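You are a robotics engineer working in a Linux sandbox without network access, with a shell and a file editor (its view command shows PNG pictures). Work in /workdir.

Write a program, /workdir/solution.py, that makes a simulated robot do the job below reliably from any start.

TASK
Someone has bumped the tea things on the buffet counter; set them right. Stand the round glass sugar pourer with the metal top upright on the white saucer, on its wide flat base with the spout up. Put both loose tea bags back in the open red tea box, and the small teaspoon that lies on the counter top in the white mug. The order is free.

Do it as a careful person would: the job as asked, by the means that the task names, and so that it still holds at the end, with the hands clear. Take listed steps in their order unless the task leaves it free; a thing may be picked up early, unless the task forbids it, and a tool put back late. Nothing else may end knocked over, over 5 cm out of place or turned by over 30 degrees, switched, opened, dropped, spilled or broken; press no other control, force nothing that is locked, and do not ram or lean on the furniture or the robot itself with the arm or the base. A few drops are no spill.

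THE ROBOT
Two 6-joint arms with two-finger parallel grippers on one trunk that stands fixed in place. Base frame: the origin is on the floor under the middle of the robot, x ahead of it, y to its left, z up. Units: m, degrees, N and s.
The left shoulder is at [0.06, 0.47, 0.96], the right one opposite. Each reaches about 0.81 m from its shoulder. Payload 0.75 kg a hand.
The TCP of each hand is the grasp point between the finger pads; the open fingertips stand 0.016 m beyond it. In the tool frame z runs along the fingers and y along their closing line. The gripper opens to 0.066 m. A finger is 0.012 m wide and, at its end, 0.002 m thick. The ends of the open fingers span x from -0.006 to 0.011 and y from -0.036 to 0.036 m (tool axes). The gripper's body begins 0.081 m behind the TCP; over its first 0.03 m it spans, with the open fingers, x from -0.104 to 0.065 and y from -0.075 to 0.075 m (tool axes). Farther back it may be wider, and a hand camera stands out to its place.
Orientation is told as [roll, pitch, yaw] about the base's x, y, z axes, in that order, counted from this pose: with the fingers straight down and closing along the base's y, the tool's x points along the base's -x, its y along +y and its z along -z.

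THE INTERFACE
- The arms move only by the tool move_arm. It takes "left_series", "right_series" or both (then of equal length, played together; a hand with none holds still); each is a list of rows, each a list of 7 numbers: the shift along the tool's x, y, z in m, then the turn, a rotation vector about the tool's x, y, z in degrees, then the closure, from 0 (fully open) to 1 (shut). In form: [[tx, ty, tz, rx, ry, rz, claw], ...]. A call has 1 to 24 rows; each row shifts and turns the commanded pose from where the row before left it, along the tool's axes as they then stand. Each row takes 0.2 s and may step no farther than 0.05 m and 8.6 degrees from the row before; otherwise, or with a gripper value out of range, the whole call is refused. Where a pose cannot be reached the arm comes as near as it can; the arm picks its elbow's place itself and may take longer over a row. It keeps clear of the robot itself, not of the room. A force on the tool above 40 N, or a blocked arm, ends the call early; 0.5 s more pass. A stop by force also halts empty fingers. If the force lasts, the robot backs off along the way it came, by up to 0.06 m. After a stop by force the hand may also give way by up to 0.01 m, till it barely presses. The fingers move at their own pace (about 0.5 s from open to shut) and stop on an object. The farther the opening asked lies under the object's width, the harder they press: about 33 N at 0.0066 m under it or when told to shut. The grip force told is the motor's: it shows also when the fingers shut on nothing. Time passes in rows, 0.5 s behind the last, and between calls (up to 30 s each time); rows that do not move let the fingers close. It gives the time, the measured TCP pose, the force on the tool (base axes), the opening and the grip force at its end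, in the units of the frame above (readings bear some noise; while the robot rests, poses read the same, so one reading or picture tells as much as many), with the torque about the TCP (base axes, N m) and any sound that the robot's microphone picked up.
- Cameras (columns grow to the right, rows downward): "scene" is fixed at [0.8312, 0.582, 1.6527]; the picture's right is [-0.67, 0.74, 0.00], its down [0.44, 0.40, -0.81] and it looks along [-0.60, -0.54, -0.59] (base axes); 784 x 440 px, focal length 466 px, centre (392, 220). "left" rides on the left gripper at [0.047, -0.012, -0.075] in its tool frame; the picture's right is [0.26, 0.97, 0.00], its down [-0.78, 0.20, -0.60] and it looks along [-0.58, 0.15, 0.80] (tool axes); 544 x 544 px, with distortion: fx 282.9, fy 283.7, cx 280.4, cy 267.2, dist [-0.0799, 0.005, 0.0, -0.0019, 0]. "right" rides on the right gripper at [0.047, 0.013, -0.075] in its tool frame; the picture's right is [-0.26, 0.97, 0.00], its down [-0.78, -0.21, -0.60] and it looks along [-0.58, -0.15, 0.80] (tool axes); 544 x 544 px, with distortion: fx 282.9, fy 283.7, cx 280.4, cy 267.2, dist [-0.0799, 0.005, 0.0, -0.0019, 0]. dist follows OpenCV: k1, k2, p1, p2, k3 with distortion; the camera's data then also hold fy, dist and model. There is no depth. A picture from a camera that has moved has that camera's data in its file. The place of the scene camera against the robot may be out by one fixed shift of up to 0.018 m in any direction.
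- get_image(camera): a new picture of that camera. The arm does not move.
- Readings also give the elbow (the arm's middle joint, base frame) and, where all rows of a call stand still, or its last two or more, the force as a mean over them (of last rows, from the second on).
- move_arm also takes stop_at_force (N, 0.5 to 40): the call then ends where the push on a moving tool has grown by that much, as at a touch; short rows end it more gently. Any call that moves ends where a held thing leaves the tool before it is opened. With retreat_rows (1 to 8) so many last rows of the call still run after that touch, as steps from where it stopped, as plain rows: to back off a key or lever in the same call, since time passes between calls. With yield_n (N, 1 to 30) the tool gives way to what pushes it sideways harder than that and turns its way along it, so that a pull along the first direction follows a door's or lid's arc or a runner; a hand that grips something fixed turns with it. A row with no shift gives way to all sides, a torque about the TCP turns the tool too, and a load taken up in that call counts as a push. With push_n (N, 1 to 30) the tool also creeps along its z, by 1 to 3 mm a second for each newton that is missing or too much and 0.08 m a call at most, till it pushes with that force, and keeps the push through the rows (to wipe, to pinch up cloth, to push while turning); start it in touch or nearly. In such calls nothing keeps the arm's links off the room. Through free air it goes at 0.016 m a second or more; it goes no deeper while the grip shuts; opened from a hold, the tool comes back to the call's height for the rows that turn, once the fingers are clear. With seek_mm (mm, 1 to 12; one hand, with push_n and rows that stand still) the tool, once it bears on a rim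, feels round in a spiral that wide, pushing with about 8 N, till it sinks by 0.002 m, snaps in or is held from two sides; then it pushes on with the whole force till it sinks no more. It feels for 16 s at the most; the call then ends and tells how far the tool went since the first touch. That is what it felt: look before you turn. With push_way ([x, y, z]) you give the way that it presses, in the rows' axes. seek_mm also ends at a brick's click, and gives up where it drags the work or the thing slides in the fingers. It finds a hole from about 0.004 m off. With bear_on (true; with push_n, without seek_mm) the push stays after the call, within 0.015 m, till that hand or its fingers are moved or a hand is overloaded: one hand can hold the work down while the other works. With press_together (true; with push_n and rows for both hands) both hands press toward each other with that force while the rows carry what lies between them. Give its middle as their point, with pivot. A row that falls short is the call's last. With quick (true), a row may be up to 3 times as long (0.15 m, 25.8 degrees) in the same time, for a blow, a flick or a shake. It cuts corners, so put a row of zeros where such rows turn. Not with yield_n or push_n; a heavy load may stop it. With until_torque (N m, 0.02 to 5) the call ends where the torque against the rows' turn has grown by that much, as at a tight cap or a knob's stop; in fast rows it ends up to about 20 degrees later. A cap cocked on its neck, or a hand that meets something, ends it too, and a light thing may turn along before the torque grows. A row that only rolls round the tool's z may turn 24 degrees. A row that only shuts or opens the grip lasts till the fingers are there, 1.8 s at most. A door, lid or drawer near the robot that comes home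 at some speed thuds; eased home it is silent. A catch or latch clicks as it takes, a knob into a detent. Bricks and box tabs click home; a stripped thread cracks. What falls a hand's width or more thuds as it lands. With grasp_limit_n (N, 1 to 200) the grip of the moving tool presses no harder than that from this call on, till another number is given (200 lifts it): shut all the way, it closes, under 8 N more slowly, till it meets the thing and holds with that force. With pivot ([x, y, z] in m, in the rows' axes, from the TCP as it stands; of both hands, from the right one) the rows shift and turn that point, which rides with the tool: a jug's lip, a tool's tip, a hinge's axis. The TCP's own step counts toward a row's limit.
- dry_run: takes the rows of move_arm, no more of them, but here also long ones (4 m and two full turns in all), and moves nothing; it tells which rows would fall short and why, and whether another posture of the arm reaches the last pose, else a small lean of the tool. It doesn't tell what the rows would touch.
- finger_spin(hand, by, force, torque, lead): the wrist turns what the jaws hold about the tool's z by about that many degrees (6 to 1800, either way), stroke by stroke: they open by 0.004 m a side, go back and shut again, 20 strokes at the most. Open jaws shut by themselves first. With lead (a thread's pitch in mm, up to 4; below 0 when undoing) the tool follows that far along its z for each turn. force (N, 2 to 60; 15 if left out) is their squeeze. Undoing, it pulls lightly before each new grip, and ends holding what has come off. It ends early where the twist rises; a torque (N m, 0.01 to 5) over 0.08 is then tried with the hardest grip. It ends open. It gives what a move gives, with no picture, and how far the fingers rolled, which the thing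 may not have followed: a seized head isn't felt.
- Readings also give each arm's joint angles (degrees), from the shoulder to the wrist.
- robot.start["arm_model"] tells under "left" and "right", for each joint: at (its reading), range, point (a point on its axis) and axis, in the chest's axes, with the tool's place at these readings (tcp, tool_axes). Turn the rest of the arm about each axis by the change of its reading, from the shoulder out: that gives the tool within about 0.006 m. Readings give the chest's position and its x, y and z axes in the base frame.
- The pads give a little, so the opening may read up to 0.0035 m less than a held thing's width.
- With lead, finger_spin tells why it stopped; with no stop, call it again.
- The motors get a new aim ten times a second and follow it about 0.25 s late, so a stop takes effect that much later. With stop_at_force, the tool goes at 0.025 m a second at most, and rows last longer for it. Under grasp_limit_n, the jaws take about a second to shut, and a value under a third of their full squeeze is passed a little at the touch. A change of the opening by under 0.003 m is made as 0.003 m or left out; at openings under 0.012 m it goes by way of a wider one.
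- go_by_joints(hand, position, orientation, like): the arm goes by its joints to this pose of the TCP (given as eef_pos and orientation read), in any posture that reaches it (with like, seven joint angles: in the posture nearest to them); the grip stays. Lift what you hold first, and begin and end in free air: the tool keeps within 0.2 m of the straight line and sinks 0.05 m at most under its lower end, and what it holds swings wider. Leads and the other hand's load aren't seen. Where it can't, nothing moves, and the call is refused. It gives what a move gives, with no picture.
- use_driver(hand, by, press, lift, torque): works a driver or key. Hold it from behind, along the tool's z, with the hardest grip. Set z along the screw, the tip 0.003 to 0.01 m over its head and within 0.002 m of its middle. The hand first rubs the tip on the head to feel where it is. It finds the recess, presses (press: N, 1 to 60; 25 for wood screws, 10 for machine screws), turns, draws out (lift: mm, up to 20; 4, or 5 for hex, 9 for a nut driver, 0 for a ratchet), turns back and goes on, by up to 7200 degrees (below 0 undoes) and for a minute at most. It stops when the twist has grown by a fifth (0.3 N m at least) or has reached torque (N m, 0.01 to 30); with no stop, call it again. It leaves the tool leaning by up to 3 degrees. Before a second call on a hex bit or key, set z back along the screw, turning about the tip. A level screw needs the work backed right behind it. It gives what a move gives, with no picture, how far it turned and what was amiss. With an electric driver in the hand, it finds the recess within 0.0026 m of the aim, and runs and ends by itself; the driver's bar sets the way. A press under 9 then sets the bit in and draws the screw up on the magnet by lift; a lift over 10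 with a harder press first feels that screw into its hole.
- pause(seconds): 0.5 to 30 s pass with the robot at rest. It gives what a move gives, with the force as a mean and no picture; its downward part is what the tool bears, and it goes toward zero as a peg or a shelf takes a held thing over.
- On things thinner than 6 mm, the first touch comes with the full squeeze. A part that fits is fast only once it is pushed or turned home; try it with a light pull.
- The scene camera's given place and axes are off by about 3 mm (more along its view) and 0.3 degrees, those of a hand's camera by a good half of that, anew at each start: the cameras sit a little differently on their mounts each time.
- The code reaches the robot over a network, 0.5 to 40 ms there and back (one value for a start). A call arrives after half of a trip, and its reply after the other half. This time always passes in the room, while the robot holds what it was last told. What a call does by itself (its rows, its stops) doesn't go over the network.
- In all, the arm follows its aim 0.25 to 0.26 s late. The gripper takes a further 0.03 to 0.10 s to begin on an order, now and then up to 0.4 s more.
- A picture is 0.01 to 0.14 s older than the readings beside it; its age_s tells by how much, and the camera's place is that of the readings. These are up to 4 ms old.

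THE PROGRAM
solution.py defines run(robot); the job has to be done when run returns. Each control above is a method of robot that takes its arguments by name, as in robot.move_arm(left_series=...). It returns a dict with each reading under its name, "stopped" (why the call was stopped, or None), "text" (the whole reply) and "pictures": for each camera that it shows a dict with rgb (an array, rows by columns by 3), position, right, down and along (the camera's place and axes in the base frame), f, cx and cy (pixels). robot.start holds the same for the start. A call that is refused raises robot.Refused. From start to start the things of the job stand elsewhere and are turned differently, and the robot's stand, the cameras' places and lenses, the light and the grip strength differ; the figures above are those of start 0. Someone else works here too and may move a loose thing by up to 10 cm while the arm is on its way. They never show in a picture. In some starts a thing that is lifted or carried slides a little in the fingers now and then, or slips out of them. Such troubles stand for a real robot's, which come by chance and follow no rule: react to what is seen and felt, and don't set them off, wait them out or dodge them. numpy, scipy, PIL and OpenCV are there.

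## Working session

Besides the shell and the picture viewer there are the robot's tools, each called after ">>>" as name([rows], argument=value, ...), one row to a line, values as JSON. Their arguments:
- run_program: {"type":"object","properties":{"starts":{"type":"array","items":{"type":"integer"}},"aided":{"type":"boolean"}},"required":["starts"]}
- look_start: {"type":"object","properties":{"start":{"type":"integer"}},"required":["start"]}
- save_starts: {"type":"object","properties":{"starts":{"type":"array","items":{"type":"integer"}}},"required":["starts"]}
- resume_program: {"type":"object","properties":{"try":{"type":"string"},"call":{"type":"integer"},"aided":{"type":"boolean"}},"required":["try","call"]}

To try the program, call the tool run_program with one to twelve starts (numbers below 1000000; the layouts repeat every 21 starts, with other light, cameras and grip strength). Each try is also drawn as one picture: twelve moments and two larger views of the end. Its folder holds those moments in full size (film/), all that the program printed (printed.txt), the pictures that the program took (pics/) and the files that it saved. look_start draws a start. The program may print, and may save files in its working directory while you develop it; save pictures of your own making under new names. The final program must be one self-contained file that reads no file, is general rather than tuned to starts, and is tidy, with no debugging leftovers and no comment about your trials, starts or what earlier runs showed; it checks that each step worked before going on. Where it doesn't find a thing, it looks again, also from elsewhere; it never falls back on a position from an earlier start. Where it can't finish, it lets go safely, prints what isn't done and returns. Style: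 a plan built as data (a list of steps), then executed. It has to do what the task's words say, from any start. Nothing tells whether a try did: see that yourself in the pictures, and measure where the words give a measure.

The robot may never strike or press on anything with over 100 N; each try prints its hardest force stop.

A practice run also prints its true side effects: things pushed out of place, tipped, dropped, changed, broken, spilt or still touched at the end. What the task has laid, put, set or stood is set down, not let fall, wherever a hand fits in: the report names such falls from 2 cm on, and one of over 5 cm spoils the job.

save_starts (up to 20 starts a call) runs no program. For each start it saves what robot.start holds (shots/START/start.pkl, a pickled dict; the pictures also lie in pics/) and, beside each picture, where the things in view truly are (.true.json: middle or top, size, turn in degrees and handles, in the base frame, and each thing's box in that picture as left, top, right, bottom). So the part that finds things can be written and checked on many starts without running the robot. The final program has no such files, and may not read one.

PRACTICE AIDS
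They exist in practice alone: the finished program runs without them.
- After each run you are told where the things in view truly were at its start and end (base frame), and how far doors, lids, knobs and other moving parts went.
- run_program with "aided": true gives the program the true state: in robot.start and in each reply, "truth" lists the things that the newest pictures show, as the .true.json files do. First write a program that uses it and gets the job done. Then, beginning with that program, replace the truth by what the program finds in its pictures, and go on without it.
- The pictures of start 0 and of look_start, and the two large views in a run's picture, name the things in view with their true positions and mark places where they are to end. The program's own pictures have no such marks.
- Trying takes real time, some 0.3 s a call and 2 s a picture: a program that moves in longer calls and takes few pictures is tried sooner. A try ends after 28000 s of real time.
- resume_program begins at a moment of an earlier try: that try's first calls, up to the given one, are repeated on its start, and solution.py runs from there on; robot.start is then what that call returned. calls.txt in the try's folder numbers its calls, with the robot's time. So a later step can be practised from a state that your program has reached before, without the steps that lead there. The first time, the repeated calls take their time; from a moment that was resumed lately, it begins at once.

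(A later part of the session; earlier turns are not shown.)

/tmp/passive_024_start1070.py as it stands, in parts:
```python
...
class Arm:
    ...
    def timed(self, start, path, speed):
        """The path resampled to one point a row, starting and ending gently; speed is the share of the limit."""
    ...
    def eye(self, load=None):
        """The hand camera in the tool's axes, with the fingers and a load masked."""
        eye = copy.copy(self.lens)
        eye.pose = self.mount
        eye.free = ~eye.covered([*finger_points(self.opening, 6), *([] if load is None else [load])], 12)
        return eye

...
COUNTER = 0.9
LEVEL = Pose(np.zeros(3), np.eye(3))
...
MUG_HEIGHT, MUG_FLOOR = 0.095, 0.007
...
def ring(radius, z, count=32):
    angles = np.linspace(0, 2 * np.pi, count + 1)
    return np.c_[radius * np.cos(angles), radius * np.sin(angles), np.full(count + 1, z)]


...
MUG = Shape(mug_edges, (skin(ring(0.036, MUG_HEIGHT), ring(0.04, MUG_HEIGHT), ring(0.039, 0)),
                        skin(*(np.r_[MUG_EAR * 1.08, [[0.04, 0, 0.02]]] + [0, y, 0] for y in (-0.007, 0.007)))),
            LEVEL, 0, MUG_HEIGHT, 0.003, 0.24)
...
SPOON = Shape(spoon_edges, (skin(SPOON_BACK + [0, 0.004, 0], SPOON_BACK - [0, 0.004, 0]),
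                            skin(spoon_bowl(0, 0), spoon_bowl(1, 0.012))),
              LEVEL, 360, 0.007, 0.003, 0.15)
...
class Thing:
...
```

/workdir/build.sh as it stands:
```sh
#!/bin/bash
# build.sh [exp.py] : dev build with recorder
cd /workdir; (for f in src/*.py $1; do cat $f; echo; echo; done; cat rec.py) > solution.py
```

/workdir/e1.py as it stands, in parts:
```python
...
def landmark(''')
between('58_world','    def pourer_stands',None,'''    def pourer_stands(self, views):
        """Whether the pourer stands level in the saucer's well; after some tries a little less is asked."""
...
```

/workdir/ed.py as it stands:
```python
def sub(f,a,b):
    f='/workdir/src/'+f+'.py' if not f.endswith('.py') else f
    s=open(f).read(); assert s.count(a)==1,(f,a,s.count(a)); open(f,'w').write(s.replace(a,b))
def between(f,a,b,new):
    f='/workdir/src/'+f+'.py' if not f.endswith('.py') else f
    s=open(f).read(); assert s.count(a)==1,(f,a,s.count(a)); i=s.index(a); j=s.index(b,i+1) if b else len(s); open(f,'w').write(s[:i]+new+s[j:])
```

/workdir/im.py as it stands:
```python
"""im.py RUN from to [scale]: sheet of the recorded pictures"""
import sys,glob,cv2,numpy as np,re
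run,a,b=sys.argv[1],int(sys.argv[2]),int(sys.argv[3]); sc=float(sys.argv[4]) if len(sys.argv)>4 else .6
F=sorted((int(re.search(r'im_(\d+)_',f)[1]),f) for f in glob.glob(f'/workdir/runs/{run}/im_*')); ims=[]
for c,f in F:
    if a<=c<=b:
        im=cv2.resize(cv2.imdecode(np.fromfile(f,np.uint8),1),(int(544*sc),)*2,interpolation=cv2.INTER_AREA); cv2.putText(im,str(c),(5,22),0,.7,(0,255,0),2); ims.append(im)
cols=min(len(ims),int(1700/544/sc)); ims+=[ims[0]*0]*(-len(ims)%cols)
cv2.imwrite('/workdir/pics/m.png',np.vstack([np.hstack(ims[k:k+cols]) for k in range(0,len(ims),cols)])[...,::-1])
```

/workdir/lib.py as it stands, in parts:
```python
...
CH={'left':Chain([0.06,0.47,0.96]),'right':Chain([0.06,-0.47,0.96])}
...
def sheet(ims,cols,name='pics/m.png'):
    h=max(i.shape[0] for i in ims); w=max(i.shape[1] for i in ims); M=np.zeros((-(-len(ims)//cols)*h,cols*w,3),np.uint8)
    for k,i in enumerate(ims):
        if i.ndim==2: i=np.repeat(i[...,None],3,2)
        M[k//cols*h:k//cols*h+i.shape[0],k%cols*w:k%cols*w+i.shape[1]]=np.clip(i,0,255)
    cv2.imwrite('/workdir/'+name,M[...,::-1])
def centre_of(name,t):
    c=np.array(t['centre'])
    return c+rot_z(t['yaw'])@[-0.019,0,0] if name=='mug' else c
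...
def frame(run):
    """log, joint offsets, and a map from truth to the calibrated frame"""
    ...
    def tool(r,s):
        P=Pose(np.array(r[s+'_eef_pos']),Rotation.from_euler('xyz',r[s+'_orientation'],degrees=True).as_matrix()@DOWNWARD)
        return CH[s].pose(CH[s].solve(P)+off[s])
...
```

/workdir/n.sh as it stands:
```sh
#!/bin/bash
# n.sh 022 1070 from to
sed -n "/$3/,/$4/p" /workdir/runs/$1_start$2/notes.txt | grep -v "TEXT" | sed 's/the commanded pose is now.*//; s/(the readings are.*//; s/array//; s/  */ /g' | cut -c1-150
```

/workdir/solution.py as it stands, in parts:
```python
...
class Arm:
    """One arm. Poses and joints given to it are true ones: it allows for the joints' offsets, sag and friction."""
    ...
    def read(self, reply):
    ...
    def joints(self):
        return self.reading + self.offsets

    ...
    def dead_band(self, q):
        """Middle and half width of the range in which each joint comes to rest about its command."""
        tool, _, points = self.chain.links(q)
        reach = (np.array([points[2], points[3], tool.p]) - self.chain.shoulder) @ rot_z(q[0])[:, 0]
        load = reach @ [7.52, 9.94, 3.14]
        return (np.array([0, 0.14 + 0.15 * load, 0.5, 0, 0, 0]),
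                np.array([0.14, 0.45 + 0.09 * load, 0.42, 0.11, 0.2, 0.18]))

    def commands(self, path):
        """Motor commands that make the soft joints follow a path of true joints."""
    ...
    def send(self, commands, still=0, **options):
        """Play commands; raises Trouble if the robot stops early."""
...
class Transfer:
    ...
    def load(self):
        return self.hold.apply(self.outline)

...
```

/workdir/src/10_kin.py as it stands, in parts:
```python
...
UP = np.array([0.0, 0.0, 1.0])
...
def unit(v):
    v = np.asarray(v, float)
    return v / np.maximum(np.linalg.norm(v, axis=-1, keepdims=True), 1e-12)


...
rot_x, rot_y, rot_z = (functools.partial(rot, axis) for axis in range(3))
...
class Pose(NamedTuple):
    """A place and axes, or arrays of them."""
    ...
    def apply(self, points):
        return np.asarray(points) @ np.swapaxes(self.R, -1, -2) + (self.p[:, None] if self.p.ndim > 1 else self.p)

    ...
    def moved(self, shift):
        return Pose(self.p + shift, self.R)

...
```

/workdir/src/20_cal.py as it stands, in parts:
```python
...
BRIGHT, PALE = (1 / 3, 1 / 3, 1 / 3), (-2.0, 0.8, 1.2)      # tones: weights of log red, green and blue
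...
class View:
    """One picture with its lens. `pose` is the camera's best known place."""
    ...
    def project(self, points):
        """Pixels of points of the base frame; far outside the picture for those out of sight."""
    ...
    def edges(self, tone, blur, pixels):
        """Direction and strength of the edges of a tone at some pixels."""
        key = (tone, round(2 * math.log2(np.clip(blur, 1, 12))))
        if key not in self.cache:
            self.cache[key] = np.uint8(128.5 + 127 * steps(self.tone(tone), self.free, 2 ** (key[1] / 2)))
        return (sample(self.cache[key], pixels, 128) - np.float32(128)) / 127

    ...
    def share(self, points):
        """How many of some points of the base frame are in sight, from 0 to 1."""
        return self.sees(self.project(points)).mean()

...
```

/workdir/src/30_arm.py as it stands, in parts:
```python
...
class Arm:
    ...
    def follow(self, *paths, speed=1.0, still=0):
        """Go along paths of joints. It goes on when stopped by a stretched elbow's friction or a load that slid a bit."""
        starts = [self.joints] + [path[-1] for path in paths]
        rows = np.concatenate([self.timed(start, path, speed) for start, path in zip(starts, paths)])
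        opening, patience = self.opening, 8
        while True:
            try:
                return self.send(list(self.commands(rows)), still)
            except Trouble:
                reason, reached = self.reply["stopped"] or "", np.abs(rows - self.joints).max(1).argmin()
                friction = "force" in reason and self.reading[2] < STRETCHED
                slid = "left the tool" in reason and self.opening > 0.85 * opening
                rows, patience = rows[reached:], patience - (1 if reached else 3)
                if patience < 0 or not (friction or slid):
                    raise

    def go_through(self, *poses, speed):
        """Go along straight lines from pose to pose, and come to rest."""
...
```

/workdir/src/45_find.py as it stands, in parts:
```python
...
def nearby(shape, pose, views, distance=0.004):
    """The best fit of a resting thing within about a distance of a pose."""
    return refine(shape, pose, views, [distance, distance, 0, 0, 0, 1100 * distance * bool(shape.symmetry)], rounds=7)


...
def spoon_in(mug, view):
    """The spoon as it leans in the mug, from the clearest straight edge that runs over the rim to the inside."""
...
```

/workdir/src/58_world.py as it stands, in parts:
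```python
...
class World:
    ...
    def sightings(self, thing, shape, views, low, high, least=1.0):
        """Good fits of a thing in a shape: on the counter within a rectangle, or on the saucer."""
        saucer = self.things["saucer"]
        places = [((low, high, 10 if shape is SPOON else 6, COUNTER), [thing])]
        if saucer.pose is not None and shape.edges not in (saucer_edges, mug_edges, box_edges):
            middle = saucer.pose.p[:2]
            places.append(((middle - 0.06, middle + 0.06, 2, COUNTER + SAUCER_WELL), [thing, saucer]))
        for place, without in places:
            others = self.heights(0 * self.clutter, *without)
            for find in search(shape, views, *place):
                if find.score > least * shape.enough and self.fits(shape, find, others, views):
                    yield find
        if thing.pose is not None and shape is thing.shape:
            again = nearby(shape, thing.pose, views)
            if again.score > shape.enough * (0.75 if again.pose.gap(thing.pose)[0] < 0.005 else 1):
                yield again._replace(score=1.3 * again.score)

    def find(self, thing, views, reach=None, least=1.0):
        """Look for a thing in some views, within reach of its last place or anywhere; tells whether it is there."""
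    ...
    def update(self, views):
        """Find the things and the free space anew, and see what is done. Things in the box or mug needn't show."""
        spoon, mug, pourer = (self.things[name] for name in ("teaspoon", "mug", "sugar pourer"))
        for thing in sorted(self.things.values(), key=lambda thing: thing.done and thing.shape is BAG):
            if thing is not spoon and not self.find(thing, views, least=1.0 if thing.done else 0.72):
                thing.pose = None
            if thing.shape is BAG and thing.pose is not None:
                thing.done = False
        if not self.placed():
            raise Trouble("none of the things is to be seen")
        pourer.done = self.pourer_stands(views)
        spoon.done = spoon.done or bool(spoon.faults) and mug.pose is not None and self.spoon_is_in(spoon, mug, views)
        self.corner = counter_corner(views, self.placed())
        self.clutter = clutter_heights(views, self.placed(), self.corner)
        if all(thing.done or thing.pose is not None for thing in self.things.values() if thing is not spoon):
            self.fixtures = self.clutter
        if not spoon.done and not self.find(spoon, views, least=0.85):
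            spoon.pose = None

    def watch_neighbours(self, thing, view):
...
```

```bash
cd /workdir && ./n.sh 025 3164 '^put the teaspoon' 'rss' | grep -v "find \(saucer\|mug\|tea box\|first\|second\)" | cut -c1-140 | head -90; grep -h neighbour runs/025_*/notes.txt | wc -l
```

```text
put the teaspoon in the mug 89
 plan right SpoonToMug 10.8 [ -0.031 12.53 13.939 0.03 180. ] 0
 plan left SpoonToMug 23.1 [ -0.014 42.914 12.64 0.03 180. ] 0
 gripgap 9.0 [ 52. 41. 55. -18. 87. 53.]
 find teaspoon 2.72 (([ 0.41 , -0.098, 0.9 ]), 179) [0.0015 0.4452]
 neighbour saucer 2.01 0.67 [-0.07 -0.09 0.16]
 neighbour sugar pourer 2.05 0.92 [-0.17 -0.02 0.15]
 neighbour sugar pourer 2.14 0.31 [-0.16 -0.01 0.08]
 confirm teaspoon 0.2373 [0.0036 4.2635]
 down [-0.3 0.5 1.4] [18.2 24.3 1.4] 55
 shut 0.0065 27.4 [-0.1 1. -0.2]
 escape [-0.0087 0.0055 0.0019] 4.2613 4.6092
 lifted true-expected [1. 8. 8.] tilt 73 op 0.0015
 release 4.6 [ 0.018 0.007 0.015 150.376 -23.865 -7.364] el 86
 above true-expected [-2. 13. 3.] tilt 99 op 0.0015
 confirm mug out of sight
 set [-0.7 -0.1 -1.2] 0.0015 [-0.9 -1.6 4.3]
 set true-expected [-2. 12. 2.] tilt 99 op 0.0015
 check view [-0.23 0.08 0.97] 0.19 1.0
 spoon in mug 0.3137
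 check view [-0.1 -0.03 0.99] 0.19 1.0
 spoon in mug 0.2767
 after off target [17. 0. 67.] tilt 99 call 116
FAULT the teaspoon is not seen at the mug
 find sugar pourer 2.0 (([ 0.543, -0.047, 0.931]), 91) [0.0003 0.2391]
 spoon in mug 0.1249
 spoon in mug 0.2333
 find teaspoon 0 
put the teaspoon in the mug 152
FAULT the teaspoon is not to be seen
 find sugar pourer 2.11 (([ 0.543, -0.047, 0.931]), 91) [0.0004 0.4069]
 spoon in mug 0.3821
stand the sugar pourer on the saucer 186
 plan right PourerToSaucer 35.7 [ 0.043 -25.936 -21.045 0.003 -10.74 0. ] 0
 plan left PourerToSaucer 23.7 [ 0.045 53.275 -1.295 0.003 15.508 180. ] 0
 gripgap 0.6 [-33. 50. 50. -52. 56. 78.]
 find sugar pourer 1.94 (([ 0.544, -0.049, 0.931]), 94) [0.0021 2.708 ]
 neighbour saucer 1.93 0.26 [0.01 0.04 0.13]
 neighbour saucer 1.96 0.41 [0.07 0.07 0.07]
 confirm sugar pourer 0.2938 [0.0046 2.0781]
 down [-0.6 1.1 0.4] [ 5.8 -4.3 6.1] 54
 shut 0.0536 3.7 [ 0.1 2. -1.2]
 swing 4.1849 [ 0.05 -0.0083 0.0068 -55.0106 22.0131] elbow [54, 49, 50, 51, 51, 49]
 lifted true-expected [ 5. -2. -9.] tilt 14 op 0.0532
 release 1.0 [-79.244 -52.023] el 83
 viewpoint 16.4555 [ -0.0731 0.089 0.0107 -14.5801 2.9494 2.7562]
 STOPPED call 201 stopped in row 5 (left hand): the force on the tool passed its limit at 40 N 
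 STOPPED call 202 stopped in row 6 (left hand): the force on the tool passed its limit at 40 N 
 STOPPED call 203 stopped in row 6 (left hand): the force on the tool passed its limit at 40 N 
TROUBLE the left arm stopped: stopped in row 6 (left hand): the force on the tool passed its limit at 40 N 
 free cost 3.6208 [ 0.0511 0.1009 -2.8794] []
 free place [0.587 0.0607 0.9675] [ 0.5359 -0.0402 0.9675] [0.1131 2.8794]
 STOPPED call 205 stopped in row 4 (left hand): the force on the tool passed its limit at 40 N 
 STOPPED call 206 stopped in row 6 (left hand): the force on the tool passed its limit at 40 N 
 STOPPED call 207 stopped in row 5 (left hand): the force on the tool passed its limit at 40 N 
 STOPPED call 208 stopped in row 5 (left hand): the force on the tool passed its limit at 40 N 
 set [ 1.9 -2.7 10.7] 0.0534 [ 6.1 -2.3 6.3]
 set true-expected [ -3. 15. -10.] tilt 2 op 0.0534
FAULT the left arm stopped: stopped in row 6 (left hand): the force on the tool passed its limit at 40 N 
 find sugar pourer 2.07 (([0.583, 0.069, 0.968]), -2) [0.0095 0. ]
 stands [142.6046 44.1187 0. ] 1
stand the sugar pourer on the saucer 256
 plan left PourerToSaucer 2.1 [ 0.05 -47.794 0.215 0.012 -38.268 0. ] 0
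 gripgap 37.4 [-37. 32. 63. -1. 37. 2.]
 find sugar pourer 2.34 (([0.584, 0.069, 0.968]), -2) [0.0006 0. ]
 confirm sugar pourer 0.2615 [0.0013 0. ]
 down [1.7 0.6 0.8] [-0.7 0.6 4.9] 62
 shut 0.0541 7.4 [ 1.4 0.4 -2.8]
 swing 0.879 [ 0.008 -0.0098 0.0014 -45.1395 0.2516] elbow [62, 61, 59, 58, 57, 55]
 lifted true-expected [1. 5. 0.] tilt 3 op 0.054
 release 0.7 [-60.794 -42.162] el 79
 viewpoint 14.2027 [-0.0361 0.1119 0.0044 14.6641 2.9941 -0.9097]
 above true-expected [3. 6. 0.] tilt 5 op 0.054
 confirm saucer 0.4317 [0.0006 0. ]
 set [ 0.8 -2. 0.1] 0.054 [ 5. -5.2 7.7]
 set true-expected [ 4. 3. -1.] tilt 1 op 0.054
 check view [-0.38 0.45 0.81] 0.22 0.9545
 find sugar pourer 1.71 (([0.445, 0.026, 0.974]), 0) [0.0028 0. ]
 stands [2.9598 1.8218 0. ] 1
 after off target [ 1. 1. 64.] tilt 0 call 286
 find sugar pourer 1.86 (([0.443, 0.026, 0.974]), 0) [0.0019 0. ]
 stands [2.1801 1.4172 0. ] 2
rss 424 cpu 246
43
```

View /workdir/runs/025_start3164/film.png

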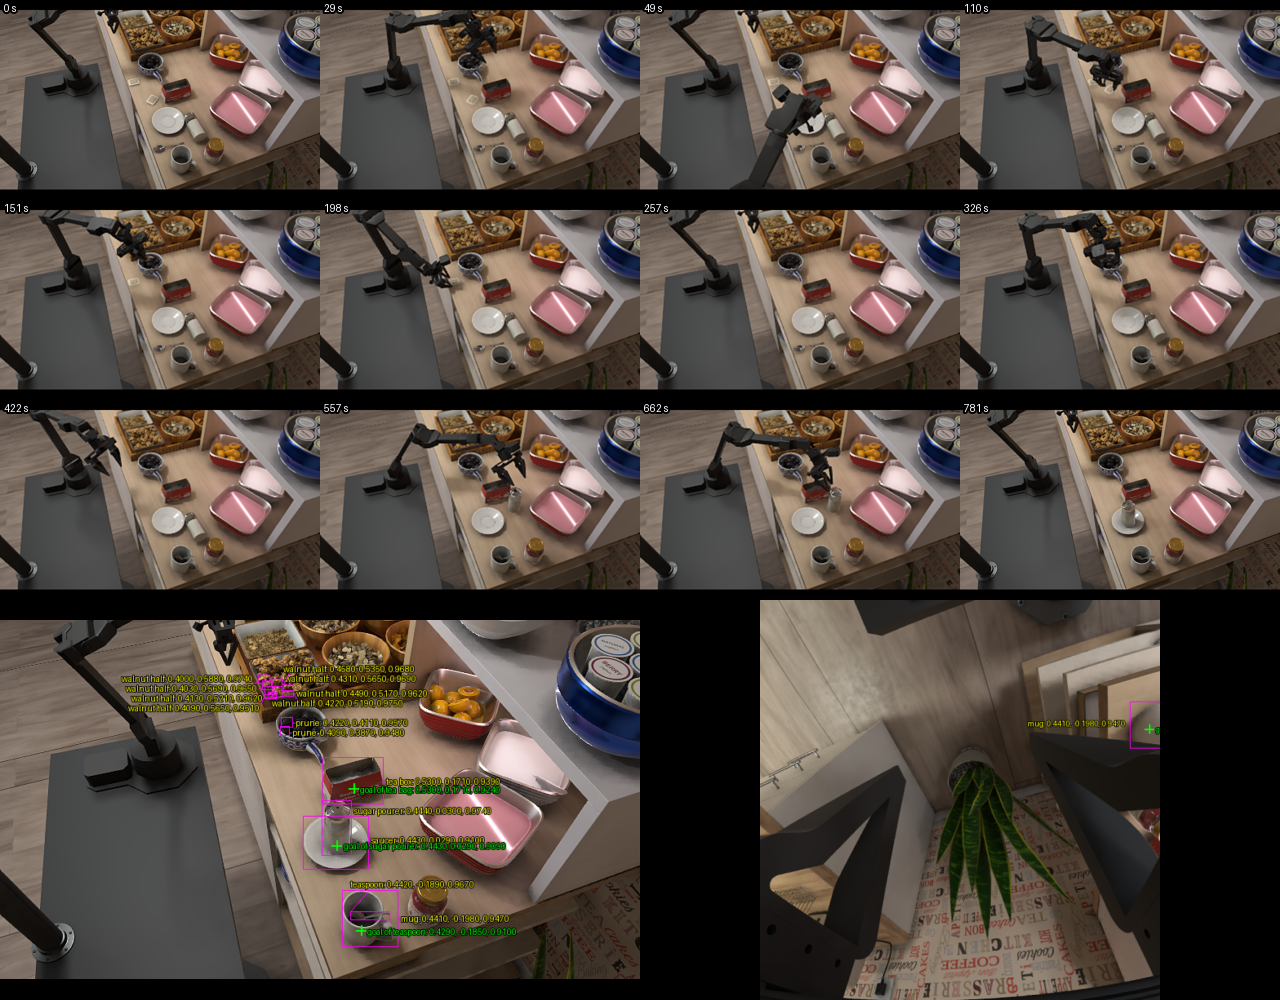

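```bash
cd /workdir && cat rd.py | head -20; python3 rd.py 025_start3164 left 195 212 | cut -c1-220; python3 im.py 025_start3164 110 117 1
```

```text
"""rd.py RUN side from to: readings"""
from lib import *
log=pickle.load(open(f'runs/{sys.argv[1]}/log.pkl','rb')); s=sys.argv[2]
for i in range(int(sys.argv[3]),int(sys.argv[4])+1):
    n,k,r=log[i]
    if s+'_eef_pos' not in r: continue
    T=[(t['name'][:6],t['centre'],t.get('tilt')) for t in r.get('truth') or [] if t['name'] in sys.argv[5:]]
    print(i,len(k.get(s+'_series',[])),'t%.0f'%r['time'],np.round(r[s+'_eef_pos'],3),np.delete(r[s+'_joint angles'],2).round().astype(int),np.round(r[s+'_contact_force']).astype(int),r[s+'_gripper_width'],'STOP' if r['stopped'] else '',*T)
195 2 t516 [0.536 0.008 0.927] [ 34  48  55  49  52 -77] [-8  5  3] 0.0536 
196 2 t517 [0.536 0.008 0.927] [ 34  48  55  49  52 -77] [-8  6  4] 0.0536 
197 24 t523 [ 0.529 -0.031  1.033] [ 42  39  50  25  43 -35] [  2  -1 -12] 0.0534 
198 3 t524 [ 0.529 -0.032  1.037] [ 42  39  50  23  43 -33] [  0   1 -13] 0.0534 
199 5 t526 [ 0.529 -0.032  1.037] [ 42  39  50  23  43 -33] [  0   1 -12] 0.0534 
200 2 t527 [ 0.529 -0.033  1.039] [ 42  39  50  23  42 -33] [ 12 -10  -6] 0.0532 
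201 24 t529 [ 0.527 -0.028  1.038] [ 42  38  51  24  43 -34] [-21  19  -9] 0.0532 STOP
202 24 t531 [ 0.528 -0.031  1.044] [ 42  39  50  24  42 -33] [-20  20 -10] 0.0532 STOP
203 24 t532 [ 0.528 -0.031  1.039] [ 42  38  51  24  42 -34] [-19  18 -10] 0.0532 STOP
204 2 t534 [ 0.528 -0.032  1.041] [ 43  38  51  23  42 -33] [-21  21 -10] 0.0534 
205 24 t535 [ 0.529 -0.032  1.045] [ 43  38  51  23  41 -33] [-2  1 -4] 0.0534 STOP
206 24 t537 [ 0.525 -0.03   1.058] [ 43  37  51  23  42 -32] [-3  2 -2] 0.0534 STOP
207 24 t538 [ 0.525 -0.03   1.066] [ 43  36  51  23  42 -33] [-5  5 -4] 0.0534 STOP
208 24 t540 [ 0.522 -0.028  1.068] [ 43  36  52  24  42 -33] [-1  0 -2] 0.0534 STOP
209 24 t545 [0.579 0.073 1.05 ] [ 29  34  58  40  48 -56] [0 0 2] 0.0534 
210 2 t546 [0.579 0.073 1.05 ] [ 29  34  58  40  48 -56] [ 6 -3  3] 0.0534 
211 3 t547 [0.579 0.071 1.05 ] [ 29  34  58  39  48 -55] [-25  14 -12] 0.0534 
212 3 t548 [0.58  0.07  1.045] [ 30  34  57  39  48 -55] [-24  14 -11] 0.0534 
```

View /workdir/pics/m.png

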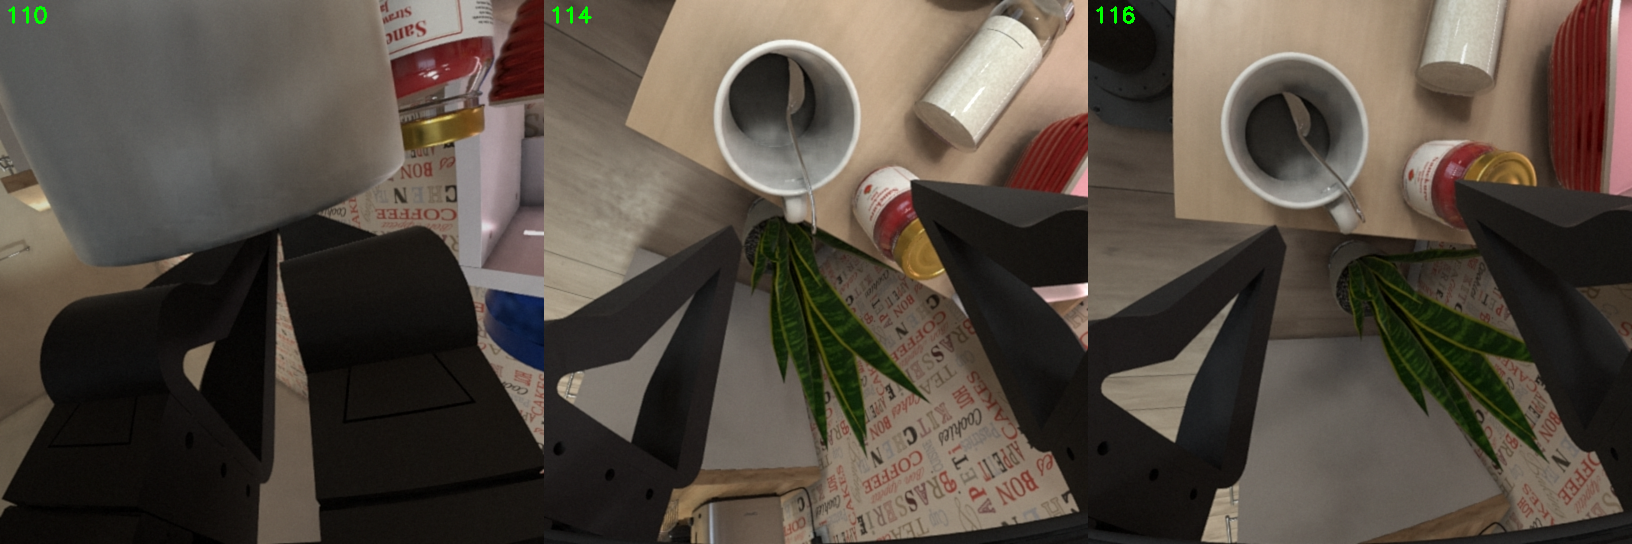

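```bash
cd /workdir && cat > exp_fr.py <<'E'
def note(*a): pass
def run(robot):
    import pickle,re,types
    d='/workdir/runs/025_start3164/'
    log=pickle.load(open(d+'log.pkl','rb')); st=dict(log[0][2]); st['pictures']={k:dict(p,rgb=np.zeros((544,544,3),np.uint8)) for k,p in st['pictures'].items()}
    R=types.SimpleNamespace(start=st,move_arm=robot.move_arm,Refused=robot.Refused)
    a=Arm(R,'left'); a.read(robot.start); a.claw=1.0
    L=[l for l in pickle.load(open(d+'lag.pkl','rb')) if l[-1]<=200][-1]; a.aim=L[3][-1]; a.trim=L[7]
    q0=a.joints.copy(); dq=np.array([0,-1,2,0,-1,0.])
    def go(tag,cmds,still=0):
        try: a.send(cmds,still); s=''
        except Trouble as e: s='STOP'
        print(tag,a.reading.round(1)[1:5],a.force.round(),round(np.linalg.norm(a.force)),s,flush=True)
    def back(): go('back',list(a.commands(np.linspace(a.joints,q0,17)[1:])),2)
    for rate in (0.08,0.2,0.5):
        for k in range(3):
            q=a.joints; go(f'rate {rate}',list(a.commands([q+dq*rate*(i+2) for i in range(7)])))
        back()
    for k in range(3):
        for mask,n in (([0,1,0,0,-1,0],-1.5),([0,0,1,0,-1,0],3)):
            q=a.joints; m,w=a.dead_band(q); mask=np.array(mask)
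            go(f'stair {n}',[q-m+a.trim+mask*n*i/5+w*np.sign(mask*n)*(i>0) for i in range(6)],1)
E
(for f in src/00* src/10* src/20* src/30* exp_fr.py; do cat $f; echo; done) > solution.py
```

```text
(no output)
```

>>> resume_program(try="025_start3164", call=200, aided=true)

```text
start 3164: the program ran to its end; ended at 569 s after 18 calls; force stops 0; side effects: sugar is still touched; picture: runs/026_start3164/film.png
truly, at the start (base frame, m): sugar pourer middle [0.546, -0.042, 0.93], turned 178.0 degrees; saucer middle [0.445, 0.03, 0.91], turned -1.0 degrees; tea bag middle [0.409, 0.178, 0.905], turned -47.0 degrees; tea box middle [0.53, 0.171, 0.939], turned 3.0 degrees; tea bag middle [0.346, 0.323, 0.905], turned -90.0 degrees; teaspoon middle [0.41, -0.093, 0.907], turned 178.0 degrees; mug middle [0.441, -0.198, 0.947], turned -47.0 degrees; walnut half middle [0.422, 0.519, 0.975], turned -80.0 degrees; walnut half middle [0.413, 0.521, 0.962], turned -161.0 degrees; walnut half middle [0.403, 0.569, 0.965], turned -100.0 degrees; walnut half middle [0.4, 0.588, 0.974], turned -170.0 degrees; prune middle [0.422, 0.411, 0.957], turned -145.0 degrees; walnut half middle [0.414, 0.531, 0.949], turned 124.0 degrees; walnut half middle [0.431, 0.565, 0.969], turned 132.0 degrees; walnut half middle [0.431, 0.545, 0.96], turned -43.0 degrees; prune middle [0.409, 0.387, 0.948], turned -106.0 degrees
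truly, at the end (base frame, m): sugar pourer middle [0.518, -0.027, 0.97], turned -97.0 degrees; saucer middle [0.43, 0.039, 0.91], turned 1.0 degrees; tea bag middle [0.523, 0.17, 0.915]; tea box middle [0.53, 0.171, 0.939], turned 3.0 degrees; tea bag middle [0.498, 0.17, 0.915]; teaspoon middle [0.442, -0.189, 0.967], turned 117.0 degrees; mug middle [0.441, -0.198, 0.947], turned -47.0 degrees; lid middle [0.572, -0.187, 0.999], turned -87.0 degrees; strawberry jam jar middle [0.572, -0.187, 0.951], turned -87.0 degrees; strawberry yoghurt bowl middle [0.752, -0.047, 0.951], turned -60.0 degrees; prune spoon middle [0.469, 0.329, 0.962], turned -78.0 degrees; prune middle [0.485, 0.354, 0.93], turned 33.0 degrees; handled bowl middle [0.462, 0.342, 0.937], turned -84.0 degrees; prune middle [0.443, 0.36, 0.919], turned -15.0 degrees; napkin tray middle [0.505, -0.103, 0.662], turned -88.0 degrees; paper napkin middle [0.503, -0.102, 0.632], its own corners [[0.42, -0.024, 0.631], [0.425, -0.184, 0.632], [0.585, -0.179, 0.631], [0.58, -0.019, 0.632]], 100% lying open
rate 0.08 [ 38.8  51.7 -23.5  41.5] [ 28. -23.   3.] 36 
rate 0.08 [ 38.1  53.1 -23.6  40.9] [ 25. -22.   5.] 33 
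rate 0.08 [ 37.1  54.8 -23.8  40. ] [ 24. -21.   4.] 32 
back [ 39.6  50.4 -24.1  42.6] [-25.  21. -10.] 34 
rate 0.2 [ 37.9  53.4 -24.8  41.2] [ 24. -22.   5.] 33 
rate 0.2 [ 35.9  56.9 -24.7  39.4] [ 23. -20.   6.] 31 
rate 0.2 [ 34.   60.2 -24.6  37.8] [ 19. -17.   4.] 26 
back [ 39.1  51.5 -24.3  41.5] [-25.  21.  -9.] 34 
rate 0.5 [ 34.3  60.1 -24.8  37. ] [ 15. -14.   2.] 20 
rate 0.5 [ 29.5  68.3 -24.5  32.5] [ 19. -17.   6.] 26 
rate 0.5 [ 24.9  76.6 -25.   28.1] [ 16. -14.   3.] 22 
back [ 39.9  50.  -23.9  42.8] [-25.  21. -10.] 34 
stair -1.5 [ 39.1  50.7 -24.2  43.9] [ 26. -25.  -2.] 36 
stair 3 [ 38.3  53.4 -25.8  40.9] [ 14. -13.  10.] 22 
stair -1.5 [ 37.8  53.9 -26.4  42.3] [ 21. -21.  -3.] 30 
stair 3 [ 36.8  56.4 -27.9  39.2] [ 15. -16.  14.] 26 
stair -1.5 [ 36.5  56.6 -28.4  40.8] [ 20. -17.  -6.] 27 
stair 3 [ 35.5  59.  -29.9  38. ] [ 16. -14.  13.] 25
```

```bash
cd /workdir && ./build.sh; ./n.sh 025 3153 '^put the second' '^put the teasp' | grep -v "find \(saucer\|mug\|tea box\|first\)\|neighb" | cut -c1-140 | head -24; echo; ./n.sh 025 3166 '^put the teasp' 'rss' | grep -v "find \(saucer\|tea box\|first\|second\)" | cut -c1-140 | head -80
```

```text
put the second tea bag in the tea box 56
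 plan left BagToBox 9.0 [ 0.013 33.708 -0.608 0.066 180. ] 0
 plan left BagToBoxByItsEnds 18.1 [ 0.002 44.421 0.2 0.066 180. ] 0
 plan right BagToBox 536.4 [ 0.013 15.68 -3.976 0.06 0. ] 0
 plan right BagToBoxByItsEnds 186.9 [ 0.002 44.999 -0.596 0.066 180. ] 0
 gripgap 20.3 [-40. -4. 130. 18. 21. -26.]
 find second tea bag 2.78 (([0.39 , 0.227, 0.9 ]), 150) [0.0004 0.4026]
 confirm second tea bag 0.0795 [0.0043 0.6748]
 find second tea bag 2.04 (([0.442, 0.251, 0.9 ]), 143) [0.0574 6.8888]
 plan left BagToBox 82.5 [ 0.013 44.945 3.387 0.066 180. ] 0
 plan left BagToBoxByItsEnds 83.4 [ 0.002 44.993 -0.437 0.066 180. ] 0
 plan right BagToBox 791.3 [ 0.012 36.223 -3.999 0.066 180. ] 0
 plan right BagToBoxByItsEnds 352.7 [ 0.002 44.967 -2.63 0.066 180. ] 0
 gripgap -12.6 [-24. -1. 132. -68. 12. 75.]
FAULT no hand gets at the second tea bag
 find sugar pourer 2.05 (([ 0.551, -0.085, 0.931]), 74) [0.0002 0.0072]
 find second tea bag 2.28 (([0.442, 0.251, 0.9 ]), 143) [0.0007 0.1813]
 find teaspoon 1.8 (([ 0.43 , -0.135, 0.9 ]), -3) [0.0004 0.0831]
put the second tea bag in the tea box 98
 plan left BagToBox 26.9 [ 0.013 38.708 -3.958 0.05 180. ] 0
 plan left BagToBoxByItsEnds 66.5 [ 0.002 44.819 1.726 0.066 180. ] 0
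 plan right BagToBox 717.7 [ 0.013 36.013 -3.986 0.053 0. ] 0
 plan right BagToBoxByItsEnds 340.9 [ 0.002 44.967 -0.344 0.066 180. ] 0
 gripgap 0.3 [-29. -0. 128. -8. 13. 17.]

put the teaspoon in the mug 76
 plan right SpoonToMug 5.4 [-0.035 -4.506 6.026 0.029 0. ] 0
 gripgap 8.3 [ 46. 37. 62. -1. 88. -135.]
 MOVED mug [37. 45. -1.] call 78
 find teaspoon 1.92 (([ 0.375, -0.116, 0.9 ]), -179) [0.004 1.0433]
 neighbour saucer 1.81 0.41 [-0.06 -0.1 0.15]
 confirm teaspoon 0.3413 [0.0023 1.6151]
 down [-0.2 1. 1.2] [5.2 8.2 9.9] 61
 shut 0.0073 33.1 [-0.2 0.9 1.2]
 escape [-0.005 0.0089 0.002 ] 3.2224 4.2315
 lifted true-expected [-7. -3. 8.] tilt 1 op 0.0073
 release 2.2 [ -0.012 0.003 0.004 139.904 -19.892 -1.834] el 94
 STOPPED call 90 stopped in row 5 (right hand): the held thing left the tool; 
TROUBLE the right arm stopped: stopped in row 5 (right hand): the held thing left the tool; 
FAULT the right arm stopped: stopped in row 5 (right hand): the held thing left the tool; 
 find mug 2.07 (([ 0.449, -0.186, 0.9 ]), 0) [ 0.0584 144. ]
 find sugar pourer 1.92 (([ 0.536, -0.081, 0.931]), 86) [0.0004 0.1369]
 find mug 2.69 (([ 0.449, -0.186, 0.9 ]), 152) [0. 0.]
 spoon in mug 0.1417
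 spoon in mug 0.1667
 spoon in mug 0.1956
 find teaspoon 1.03 (([ 0.377, -0.093, 0.9 ]), -176) 
put the teaspoon in the mug 130
 plan right SpoonToMug 15.3 [ -0.029 19.544 1.728 0.016 180. ] 0
 plan left SpoonToMug 24.0 [ -0.019 33.427 12.697 0.016 180. ] 0
 gripgap 3.6 [ 54. 26. 83. -18. 61. 58.]
 find teaspoon 2.77 (([ 0.37 , -0.089, 0.9 ]), 178) [0.0086 4.4351]
 plan right SpoonToMug 12.2 [ -0.026 12.667 -1.7 0.016 180. ] 0
 plan left SpoonToMug 24.1 [ -0.026 26.312 13.402 0.016 180. ] 0
 gripgap 5.6 [ 52. 27. 81. -10. 64. 57.]
 find teaspoon 2.58 (([ 0.369, -0.089, 0.9 ]), 178) [0.0002 0.6752]
 confirm teaspoon 0.3617 [0.0025 2.106 ]
 down [-0.2 0.1 0.9] [1.1 1.3 6.3] 80
 shut 0.0059 32.9 [0.1 0.1 0.6]
 escape [-0.01 -0.0001 0.002 ] 4.9421 5.0739
 lifted true-expected [ 6. -5. 8.] tilt 177 op 0.0059
 release 6.4 [ 0.013 0.01 0.016 175.243 1.778 -1.943] el 124
 find mug 2.79 (([ 0.45 , -0.186, 0.9 ]), 152) [0.0017 0. ]
 above true-expected [-13. -3. 7.] tilt 85 op 0.0059
 confirm mug out of sight
 set [ 0.1 -0.1 0.6] 0.0059 [3.1 3.1 5.7]
 set true-expected [-12. -3. 8.] tilt 86 op 0.0059
 check view [-0.44 -0.19 0.88] 0.2 0.8182
 find mug 2.69 (([ 0.45 , -0.186, 0.9 ]), 152) [0.0002 0. ]
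 spoon in mug 0.1246
 check view [ 0.2 -0.16 0.97] 0.2 0.9091
 find mug 2.81 (([ 0.448, -0.186, 0.9 ]), 152) [0.0018 0. ]
 spoon in mug 0.5133
 after off target [-32. -6. 76.] tilt 81 call 159
stand the sugar pourer on the saucer 160
 plan right PourerToSaucer 36.9 [ 0.045 -18.124 -25.409 0.003 -40.888 0. ] 0
 plan left PourerToSaucer 42.3 [ 0.043 53.39 -16.601 0.007 -10.438 180. ] 0
 gripgap -3.9 [ 44. 41. 56. -7. 53. -44.]
 find sugar pourer 2.87 (([ 0.537, -0.081, 0.931]), 86) [0.0013 0.2357]
 neighbour saucer 1.89 0.44 [ 0.01 -0.12 0.16]
 neighbour saucer 1.99 0.33 [ 0.03 -0.1 0.11]
 confirm sugar pourer 0.393 [0.0012 0.3574]
 down [1.7 0.2 8.1] [-8.5 -7.7 6.6] 55
TROUBLE something holds the hand up over the sugar pourer 174
FAULT something holds the hand up over the sugar pourer
 find mug 2.73 (([ 0.448, -0.185, 0.9 ]), 152) [0.0009 0. ]
 find sugar pourer 2.06 (([ 0.551, -0.082, 0.931]), 88) [0.0133 1.9431]
stand the sugar pourer on the saucer 211
 plan right PourerToSaucer 26.0 [ 0.043 -12.639 -24.172 0.008 69.65 180. ] 0
 plan left PourerToSaucer 29.8 [ 0.046 50.717 -14.172 0.003 -2.528 180. ] 0
 gripgap 0.4 [ 43. 48. 43. -8. 63. 134.]
 find sugar pourer 2.9 (([ 0.552, -0.083, 0.931]), 87) [0.0014 0.5442]
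 confirm sugar pourer 0.471 [0.0004 0.6388]
 down [-0.4 -0.2 1. ] [-19.9 -17.8 -2.1] 43
 shut 0.0538 7.6 [1.3 1.6 0.5]
 swing 7.5524 [ 0.0469 -0.032 -0.0292 36.9655 -32.8591] elbow [42, 42, 42, 47, 57, 69]
 lifted true-expected [-3. -9. -4.] tilt 9 op 0.0531
 release 1.0 [-103.236 33.966] el 62
 above true-expected [-0. -7. -9.] tilt 10 op 0.0531
 confirm saucer 0.3607 [0.0019 0. ]
 set [-1.9 -0.9 16.1] 0.0535 [16. 15.5 8.5]
 set true-expected [ -0. -6. -14.] tilt 7 op 0.0535
 check view [-0.12 -0.21 0.97] 0.24 1.0
 find sugar pourer 2.6 (([ 0.442, -0.011, 0.974]), 0) [0.0049 0. ]
 stands [ 0.5096 -6.5554 0. ] 0
```

```bash
cd /workdir && cat > w8.py <<'E'
from lib import *
import os,types
out=[]
for d in sorted(glob.glob('runs/02[2-5]_start*')):
    run=d[5:]
    try: log,tool,F=frame(run)
    except Exception: continue
    def pic(p): return dict(p,rgb=cv2.imdecode(np.fromfile(d+'/'+p['rgb'],np.uint8),1)) if isinstance(p['rgb'],str) else p
    st=log[0][2]; A={s:Arm(types.SimpleNamespace(start=st),s) for s in CH}; last={}; mug=None; spoon=None
    for i,(n,k,r) in enumerate(log):
        if 'left_eef_pos' in r: last=r
        for t in r.get('truth') or []:
            if t['name']=='mug': mug=F.apply(centre_of('mug',t))*[1,1,0]+UP*COUNTER
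            if t['name']=='teaspoon': spoon=t
        if n!='get_image' or mug is None: continue
        s=k['camera']; a=A[s]; a.opening=last[s+'_gripper_width']
        if a.opening<.06: continue
        pose=tool(last,s)@a.mount; rim=mug+ring(.04,MUG_HEIGHT); ray=pose.p-rim.mean(0)
        if np.linalg.norm(ray)>.3 or unit(ray)[2]<.5: continue
        v=View(pic(r['pictures'][s])); v.pose=pose; v.free=a.eye().free
        if v.share(rim)<.7: continue
        f=nearby(MUG,nearby(MUG,LEVEL.moved(mug),[v],.008).pose,[v]); v.cache={}
        if f.score<.24: continue
        out.append((run,i,spoon['centre'][2]>.95,spoon.get('tilt'),dict(v.__dict__,pose=tuple(v.pose)),tuple(f.pose)))
pickle.dump(out,open('data/mugviews.pkl','wb')); print(len(out),sum(o[2] for o in out))
E
python3 w8.py; cat > w9.py <<'E'
from lib import *
def spoon2(mug, view, bends):
    yaws, skews = np.mgrid[0:360:1.5, -39:40:2].reshape(2, -1)
    crossings = Pose(mug.p + rot_z(yaws) @ [-0.036, 0, MUG_HEIGHT], rot_z(yaws + skews))
    x=np.linspace(-0.02,0.03,30); best=[]
    for b in bends:
        pixels = view.project(crossings.apply(np.c_[x,b*x*x,0*x]))
        along = unit(np.gradient(pixels,axis=1))
        rise = view.edges(BRIGHT, 1, pixels)
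        across = rise[..., 0] * along[..., 1] - rise[..., 1] * along[..., 0]
        best.append(np.percentile(np.abs(across) - np.abs((rise * along).sum(-1)), 30, axis=1).max())
    return best
R=[]
for run,i,inside,tilt,d,p in pickle.load(open('data/mugviews.pkl','rb')):
    v=View.__new__(View); v.__dict__.update(d); v.pose=Pose(*d['pose']); b=spoon2(Pose(*p),v,(0,-2,2,-4,4)); R.append((inside,b[0],max(b[:3]),max(b)))
    if inside and b[0]<.4: print(run,i,tilt,np.round(R[-1][1:],2))
R=np.array(R,float); print('empty',np.sort(R[R[:,0]==0,1:],0)[-6:].T.round(2))
E
python3 w9.py
```

```text
187 94
022_start1055 244 68 [0.19 0.21 0.22]
022_start1064 400 60 [0.15 0.19 0.23]
023_start2101 218 68 [0.16 0.16 0.22]
023_start2101 220 68 [0.32 0.32 0.32]
023_start2102 214 77 [0.36 0.4  0.42]
023_start2102 281 77 [0.19 0.2  0.2 ]
023_start2102 315 77 [0.16 0.18 0.2 ]
023_start2102 349 77 [0.16 0.17 0.17]
023_start2102 415 77 [0.17 0.17 0.17]
023_start2110 171 69 [0.19 0.19 0.2 ]
023_start2119 183 121 [0.29 0.29 0.34]
024_start2102 185 70 [0.25 0.25 0.25]
024_start2118 175 69 [0.35 0.37 0.39]
025_start3150 202 63 [0.16 0.19 0.22]
025_start3155 237 71 [0.18 0.19 0.24]
025_start3159 237 65 [0.18 0.3  0.3 ]
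025_start3164 114 99 [0.3 0.3 0.3]
025_start3164 116 99 [0.21 0.31 0.35]
025_start3164 140 99 [0.11 0.14 0.15]
025_start3164 144 99 [0.22 0.25 0.26]
025_start3164 150 99 [0.1 0.1 0.1]
025_start3164 174 99 [0.38 0.42 0.42]
025_start3164 178 99 [0.18 0.18 0.18]
025_start3164 244 100 [0.15 0.16 0.17]
025_start3164 248 100 [0.18 0.18 0.21]
025_start3164 254 100 [0.09 0.12 0.12]
025_start3164 310 100 [0.4  0.45 0.45]
025_start3164 314 100 [0.19 0.19 0.19]
025_start3166 156 81 [0.13 0.16 0.17]
025_start3166 203 81 [0.17 0.17 0.18]
025_start3166 272 81 [0.15 0.17 0.19]
empty [[0.31 0.32 0.34 0.34 0.34 0.36]
 [0.32 0.34 0.35 0.36 0.36 0.39]
 [0.34 0.35 0.35 0.36 0.37 0.41]]
```

```bash
cd /workdir && cat > w10.py <<'E'
from lib import *
R=[]
for run,i,inside,tilt,d,p in pickle.load(open('data/mugviews.pkl','rb')):
    v=View.__new__(View); v.__dict__.update(d); v.pose=Pose(*d['pose']); P=Pose(*p); f=spoon_in(P,v)
    c=v.project(P.p+UP*.09).astype(int); im=np.pad(v.rgb,((150,150),(150,150),(0,0)))[c[1]+20:c[1]+280,c[0]+20:c[0]+280].copy()
    cv2.putText(im,f'{run[9:]} {i} {f.score:.2f}',(2,14),0,.5,(0,255,0),1); R.append((inside,f.score,im))
E=sorted([r for r in R if not r[0]],key=lambda r:-r[1])[:12]; I=sorted([r for r in R if r[0]],key=lambda r:r[1])[:24:2]
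sheet([r[2] for r in E+I],6)
E
python3 w10.py
```

```text
(no output)
```

View /workdir/pics/m.png

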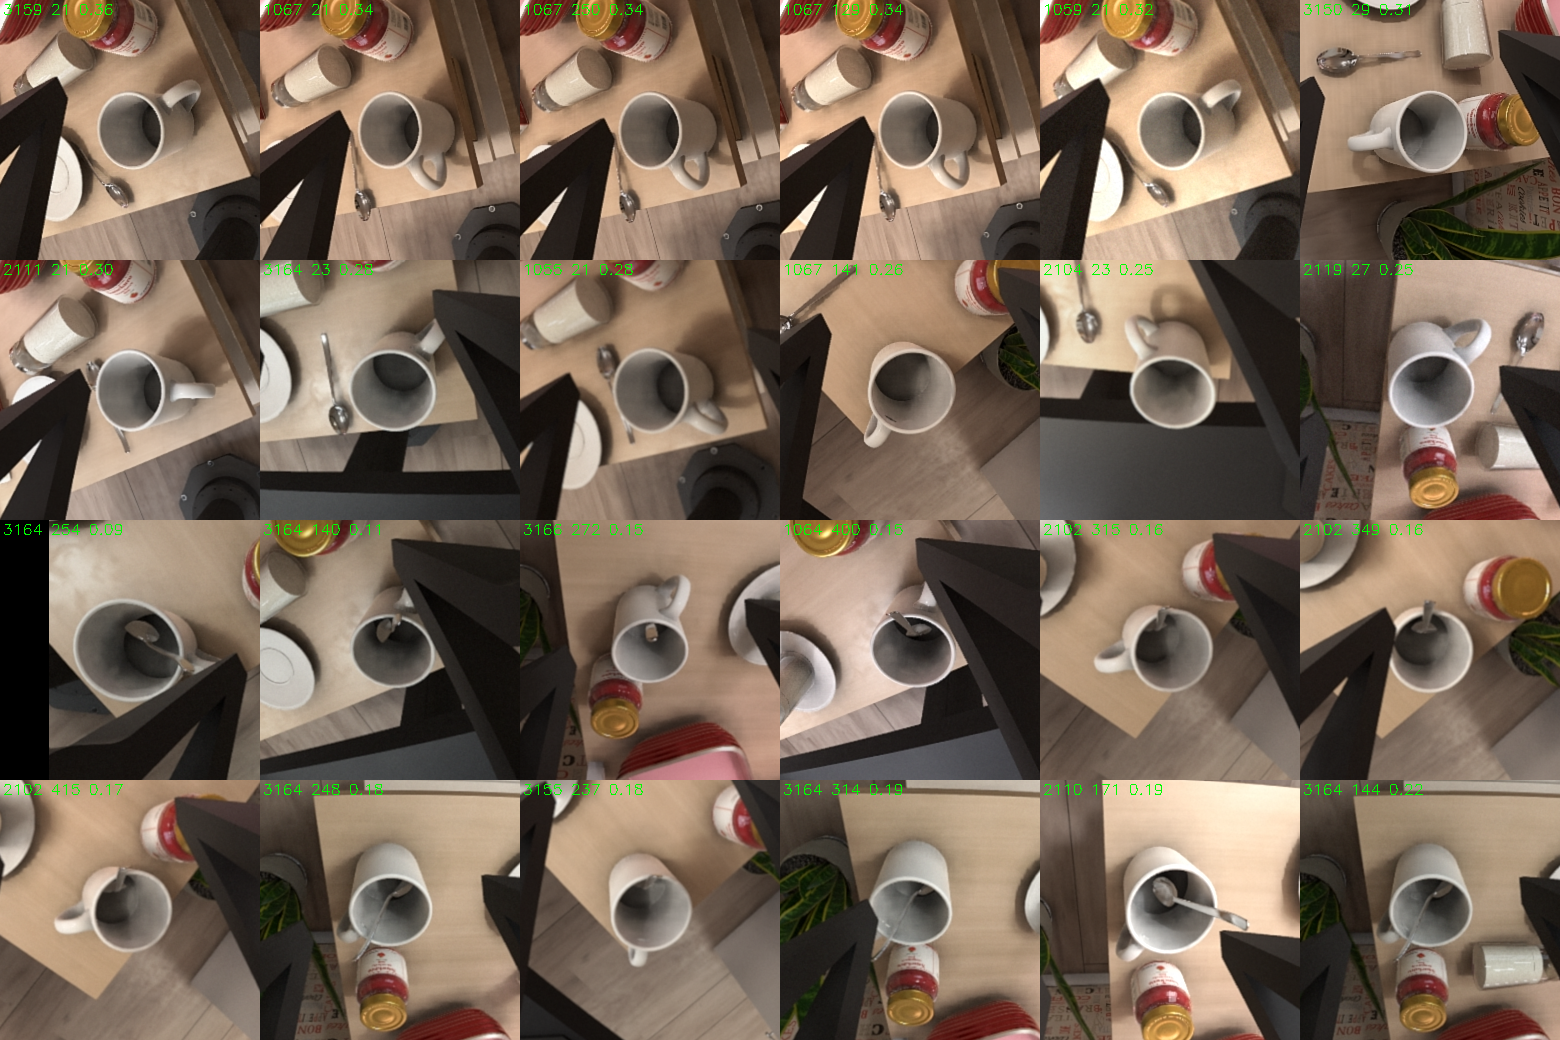

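```bash
cd /workdir && python3 - <<'E'
from ed import *
sub('58_world','''        if thing.pose is not None and shape is thing.shape:
''','''        if thing.pose is not None and shape is thing.shape and thing.pose.p[2] < COUNTER + shape.rest.p[2] + 0.02:
''')
sub('58_world','''        if not spoon.done and not self.find(spoon, views, least=0.85):
            spoon.pose = None
''','''        if spoon.done: self.find(Thing('ghost spoon',SPOON),views,least=0.3)  #dbg
        if self.find(spoon, views, least=1.0 if spoon.done else 0.85):
            spoon.done = False
        elif not spoon.done:
            spoon.pose = None
''')
sub('30_arm','''                if patience < 0 or not (friction or slid):
                    raise
''','''                if patience < 0 or not (friction or slid):
                    raise
                rows = self.timed(self.joints, rows, min(speed, 0.1) if friction else speed)
''')
E
python3 im.py 025_start3153 57 64 0.7; ./n.sh 025 3153 '^put the second tea bag in the tea box 98' '^put the teasp' | tail -n +6 | head -20
```

```text
 gripgap 0.3 [-29. -0. 128. -8. 13. 17.]
 plan left BagToBox 26.9 [ 0.013 38.708 -3.958 0.05 180. ] 2
 plan left BagToBoxByItsEnds 66.5 [ 0.002 44.819 1.726 0.066 180. ] 2
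 plan right BagToBox 717.7 [ 0.013 36.013 -3.986 0.053 0. ] 2
 plan right BagToBoxByItsEnds 340.9 [ 0.002 44.967 -0.344 0.066 180. ] 2
 gripgap 0.3 [-29. -0. 128. -8. 13. 17.]
 find second tea bag 2.51 (([0.442, 0.251, 0.9 ]), 143) [0.0004 0.164 ]
 confirm second tea bag 0.4939 [0.0008 0.2647]
 down [-0.2 -0.5 1.1] [ 1.3 -2.1 7.4] 128
 shut 0.002 13.6 [ 0.1 1.1 -0.3]
 escape [-0.0304 -0.0176 0.002 ] 5.6982 23.5178
 lifted true-expected [-6. 7. 2.] tilt None op 0.002
 release 6.9 [ 0.019 0.01 0.037 88.125 -59.841 23.964] el 67
 find tea box 2.13 (([0.558, 0.128, 0.9 ]), 172) [0.0003 0.5601]
 above true-expected [-10. 10. 1.] tilt None op 0.002
 confirm tea box 0.3115 [0.0014 0.0583]
 set [-0.1 -0.1 -0.9] 0.002 [ 3.1 -1.9 7.1]
 set true-expected [-10. 8. -0.] tilt None op 0.002
 check view [-0.14 -0.06 0.99] 0.25 0.7857
 find tea box 1.76 (([0.558, 0.127, 0.9 ]), 173) [0.0015 1.043 ]
```

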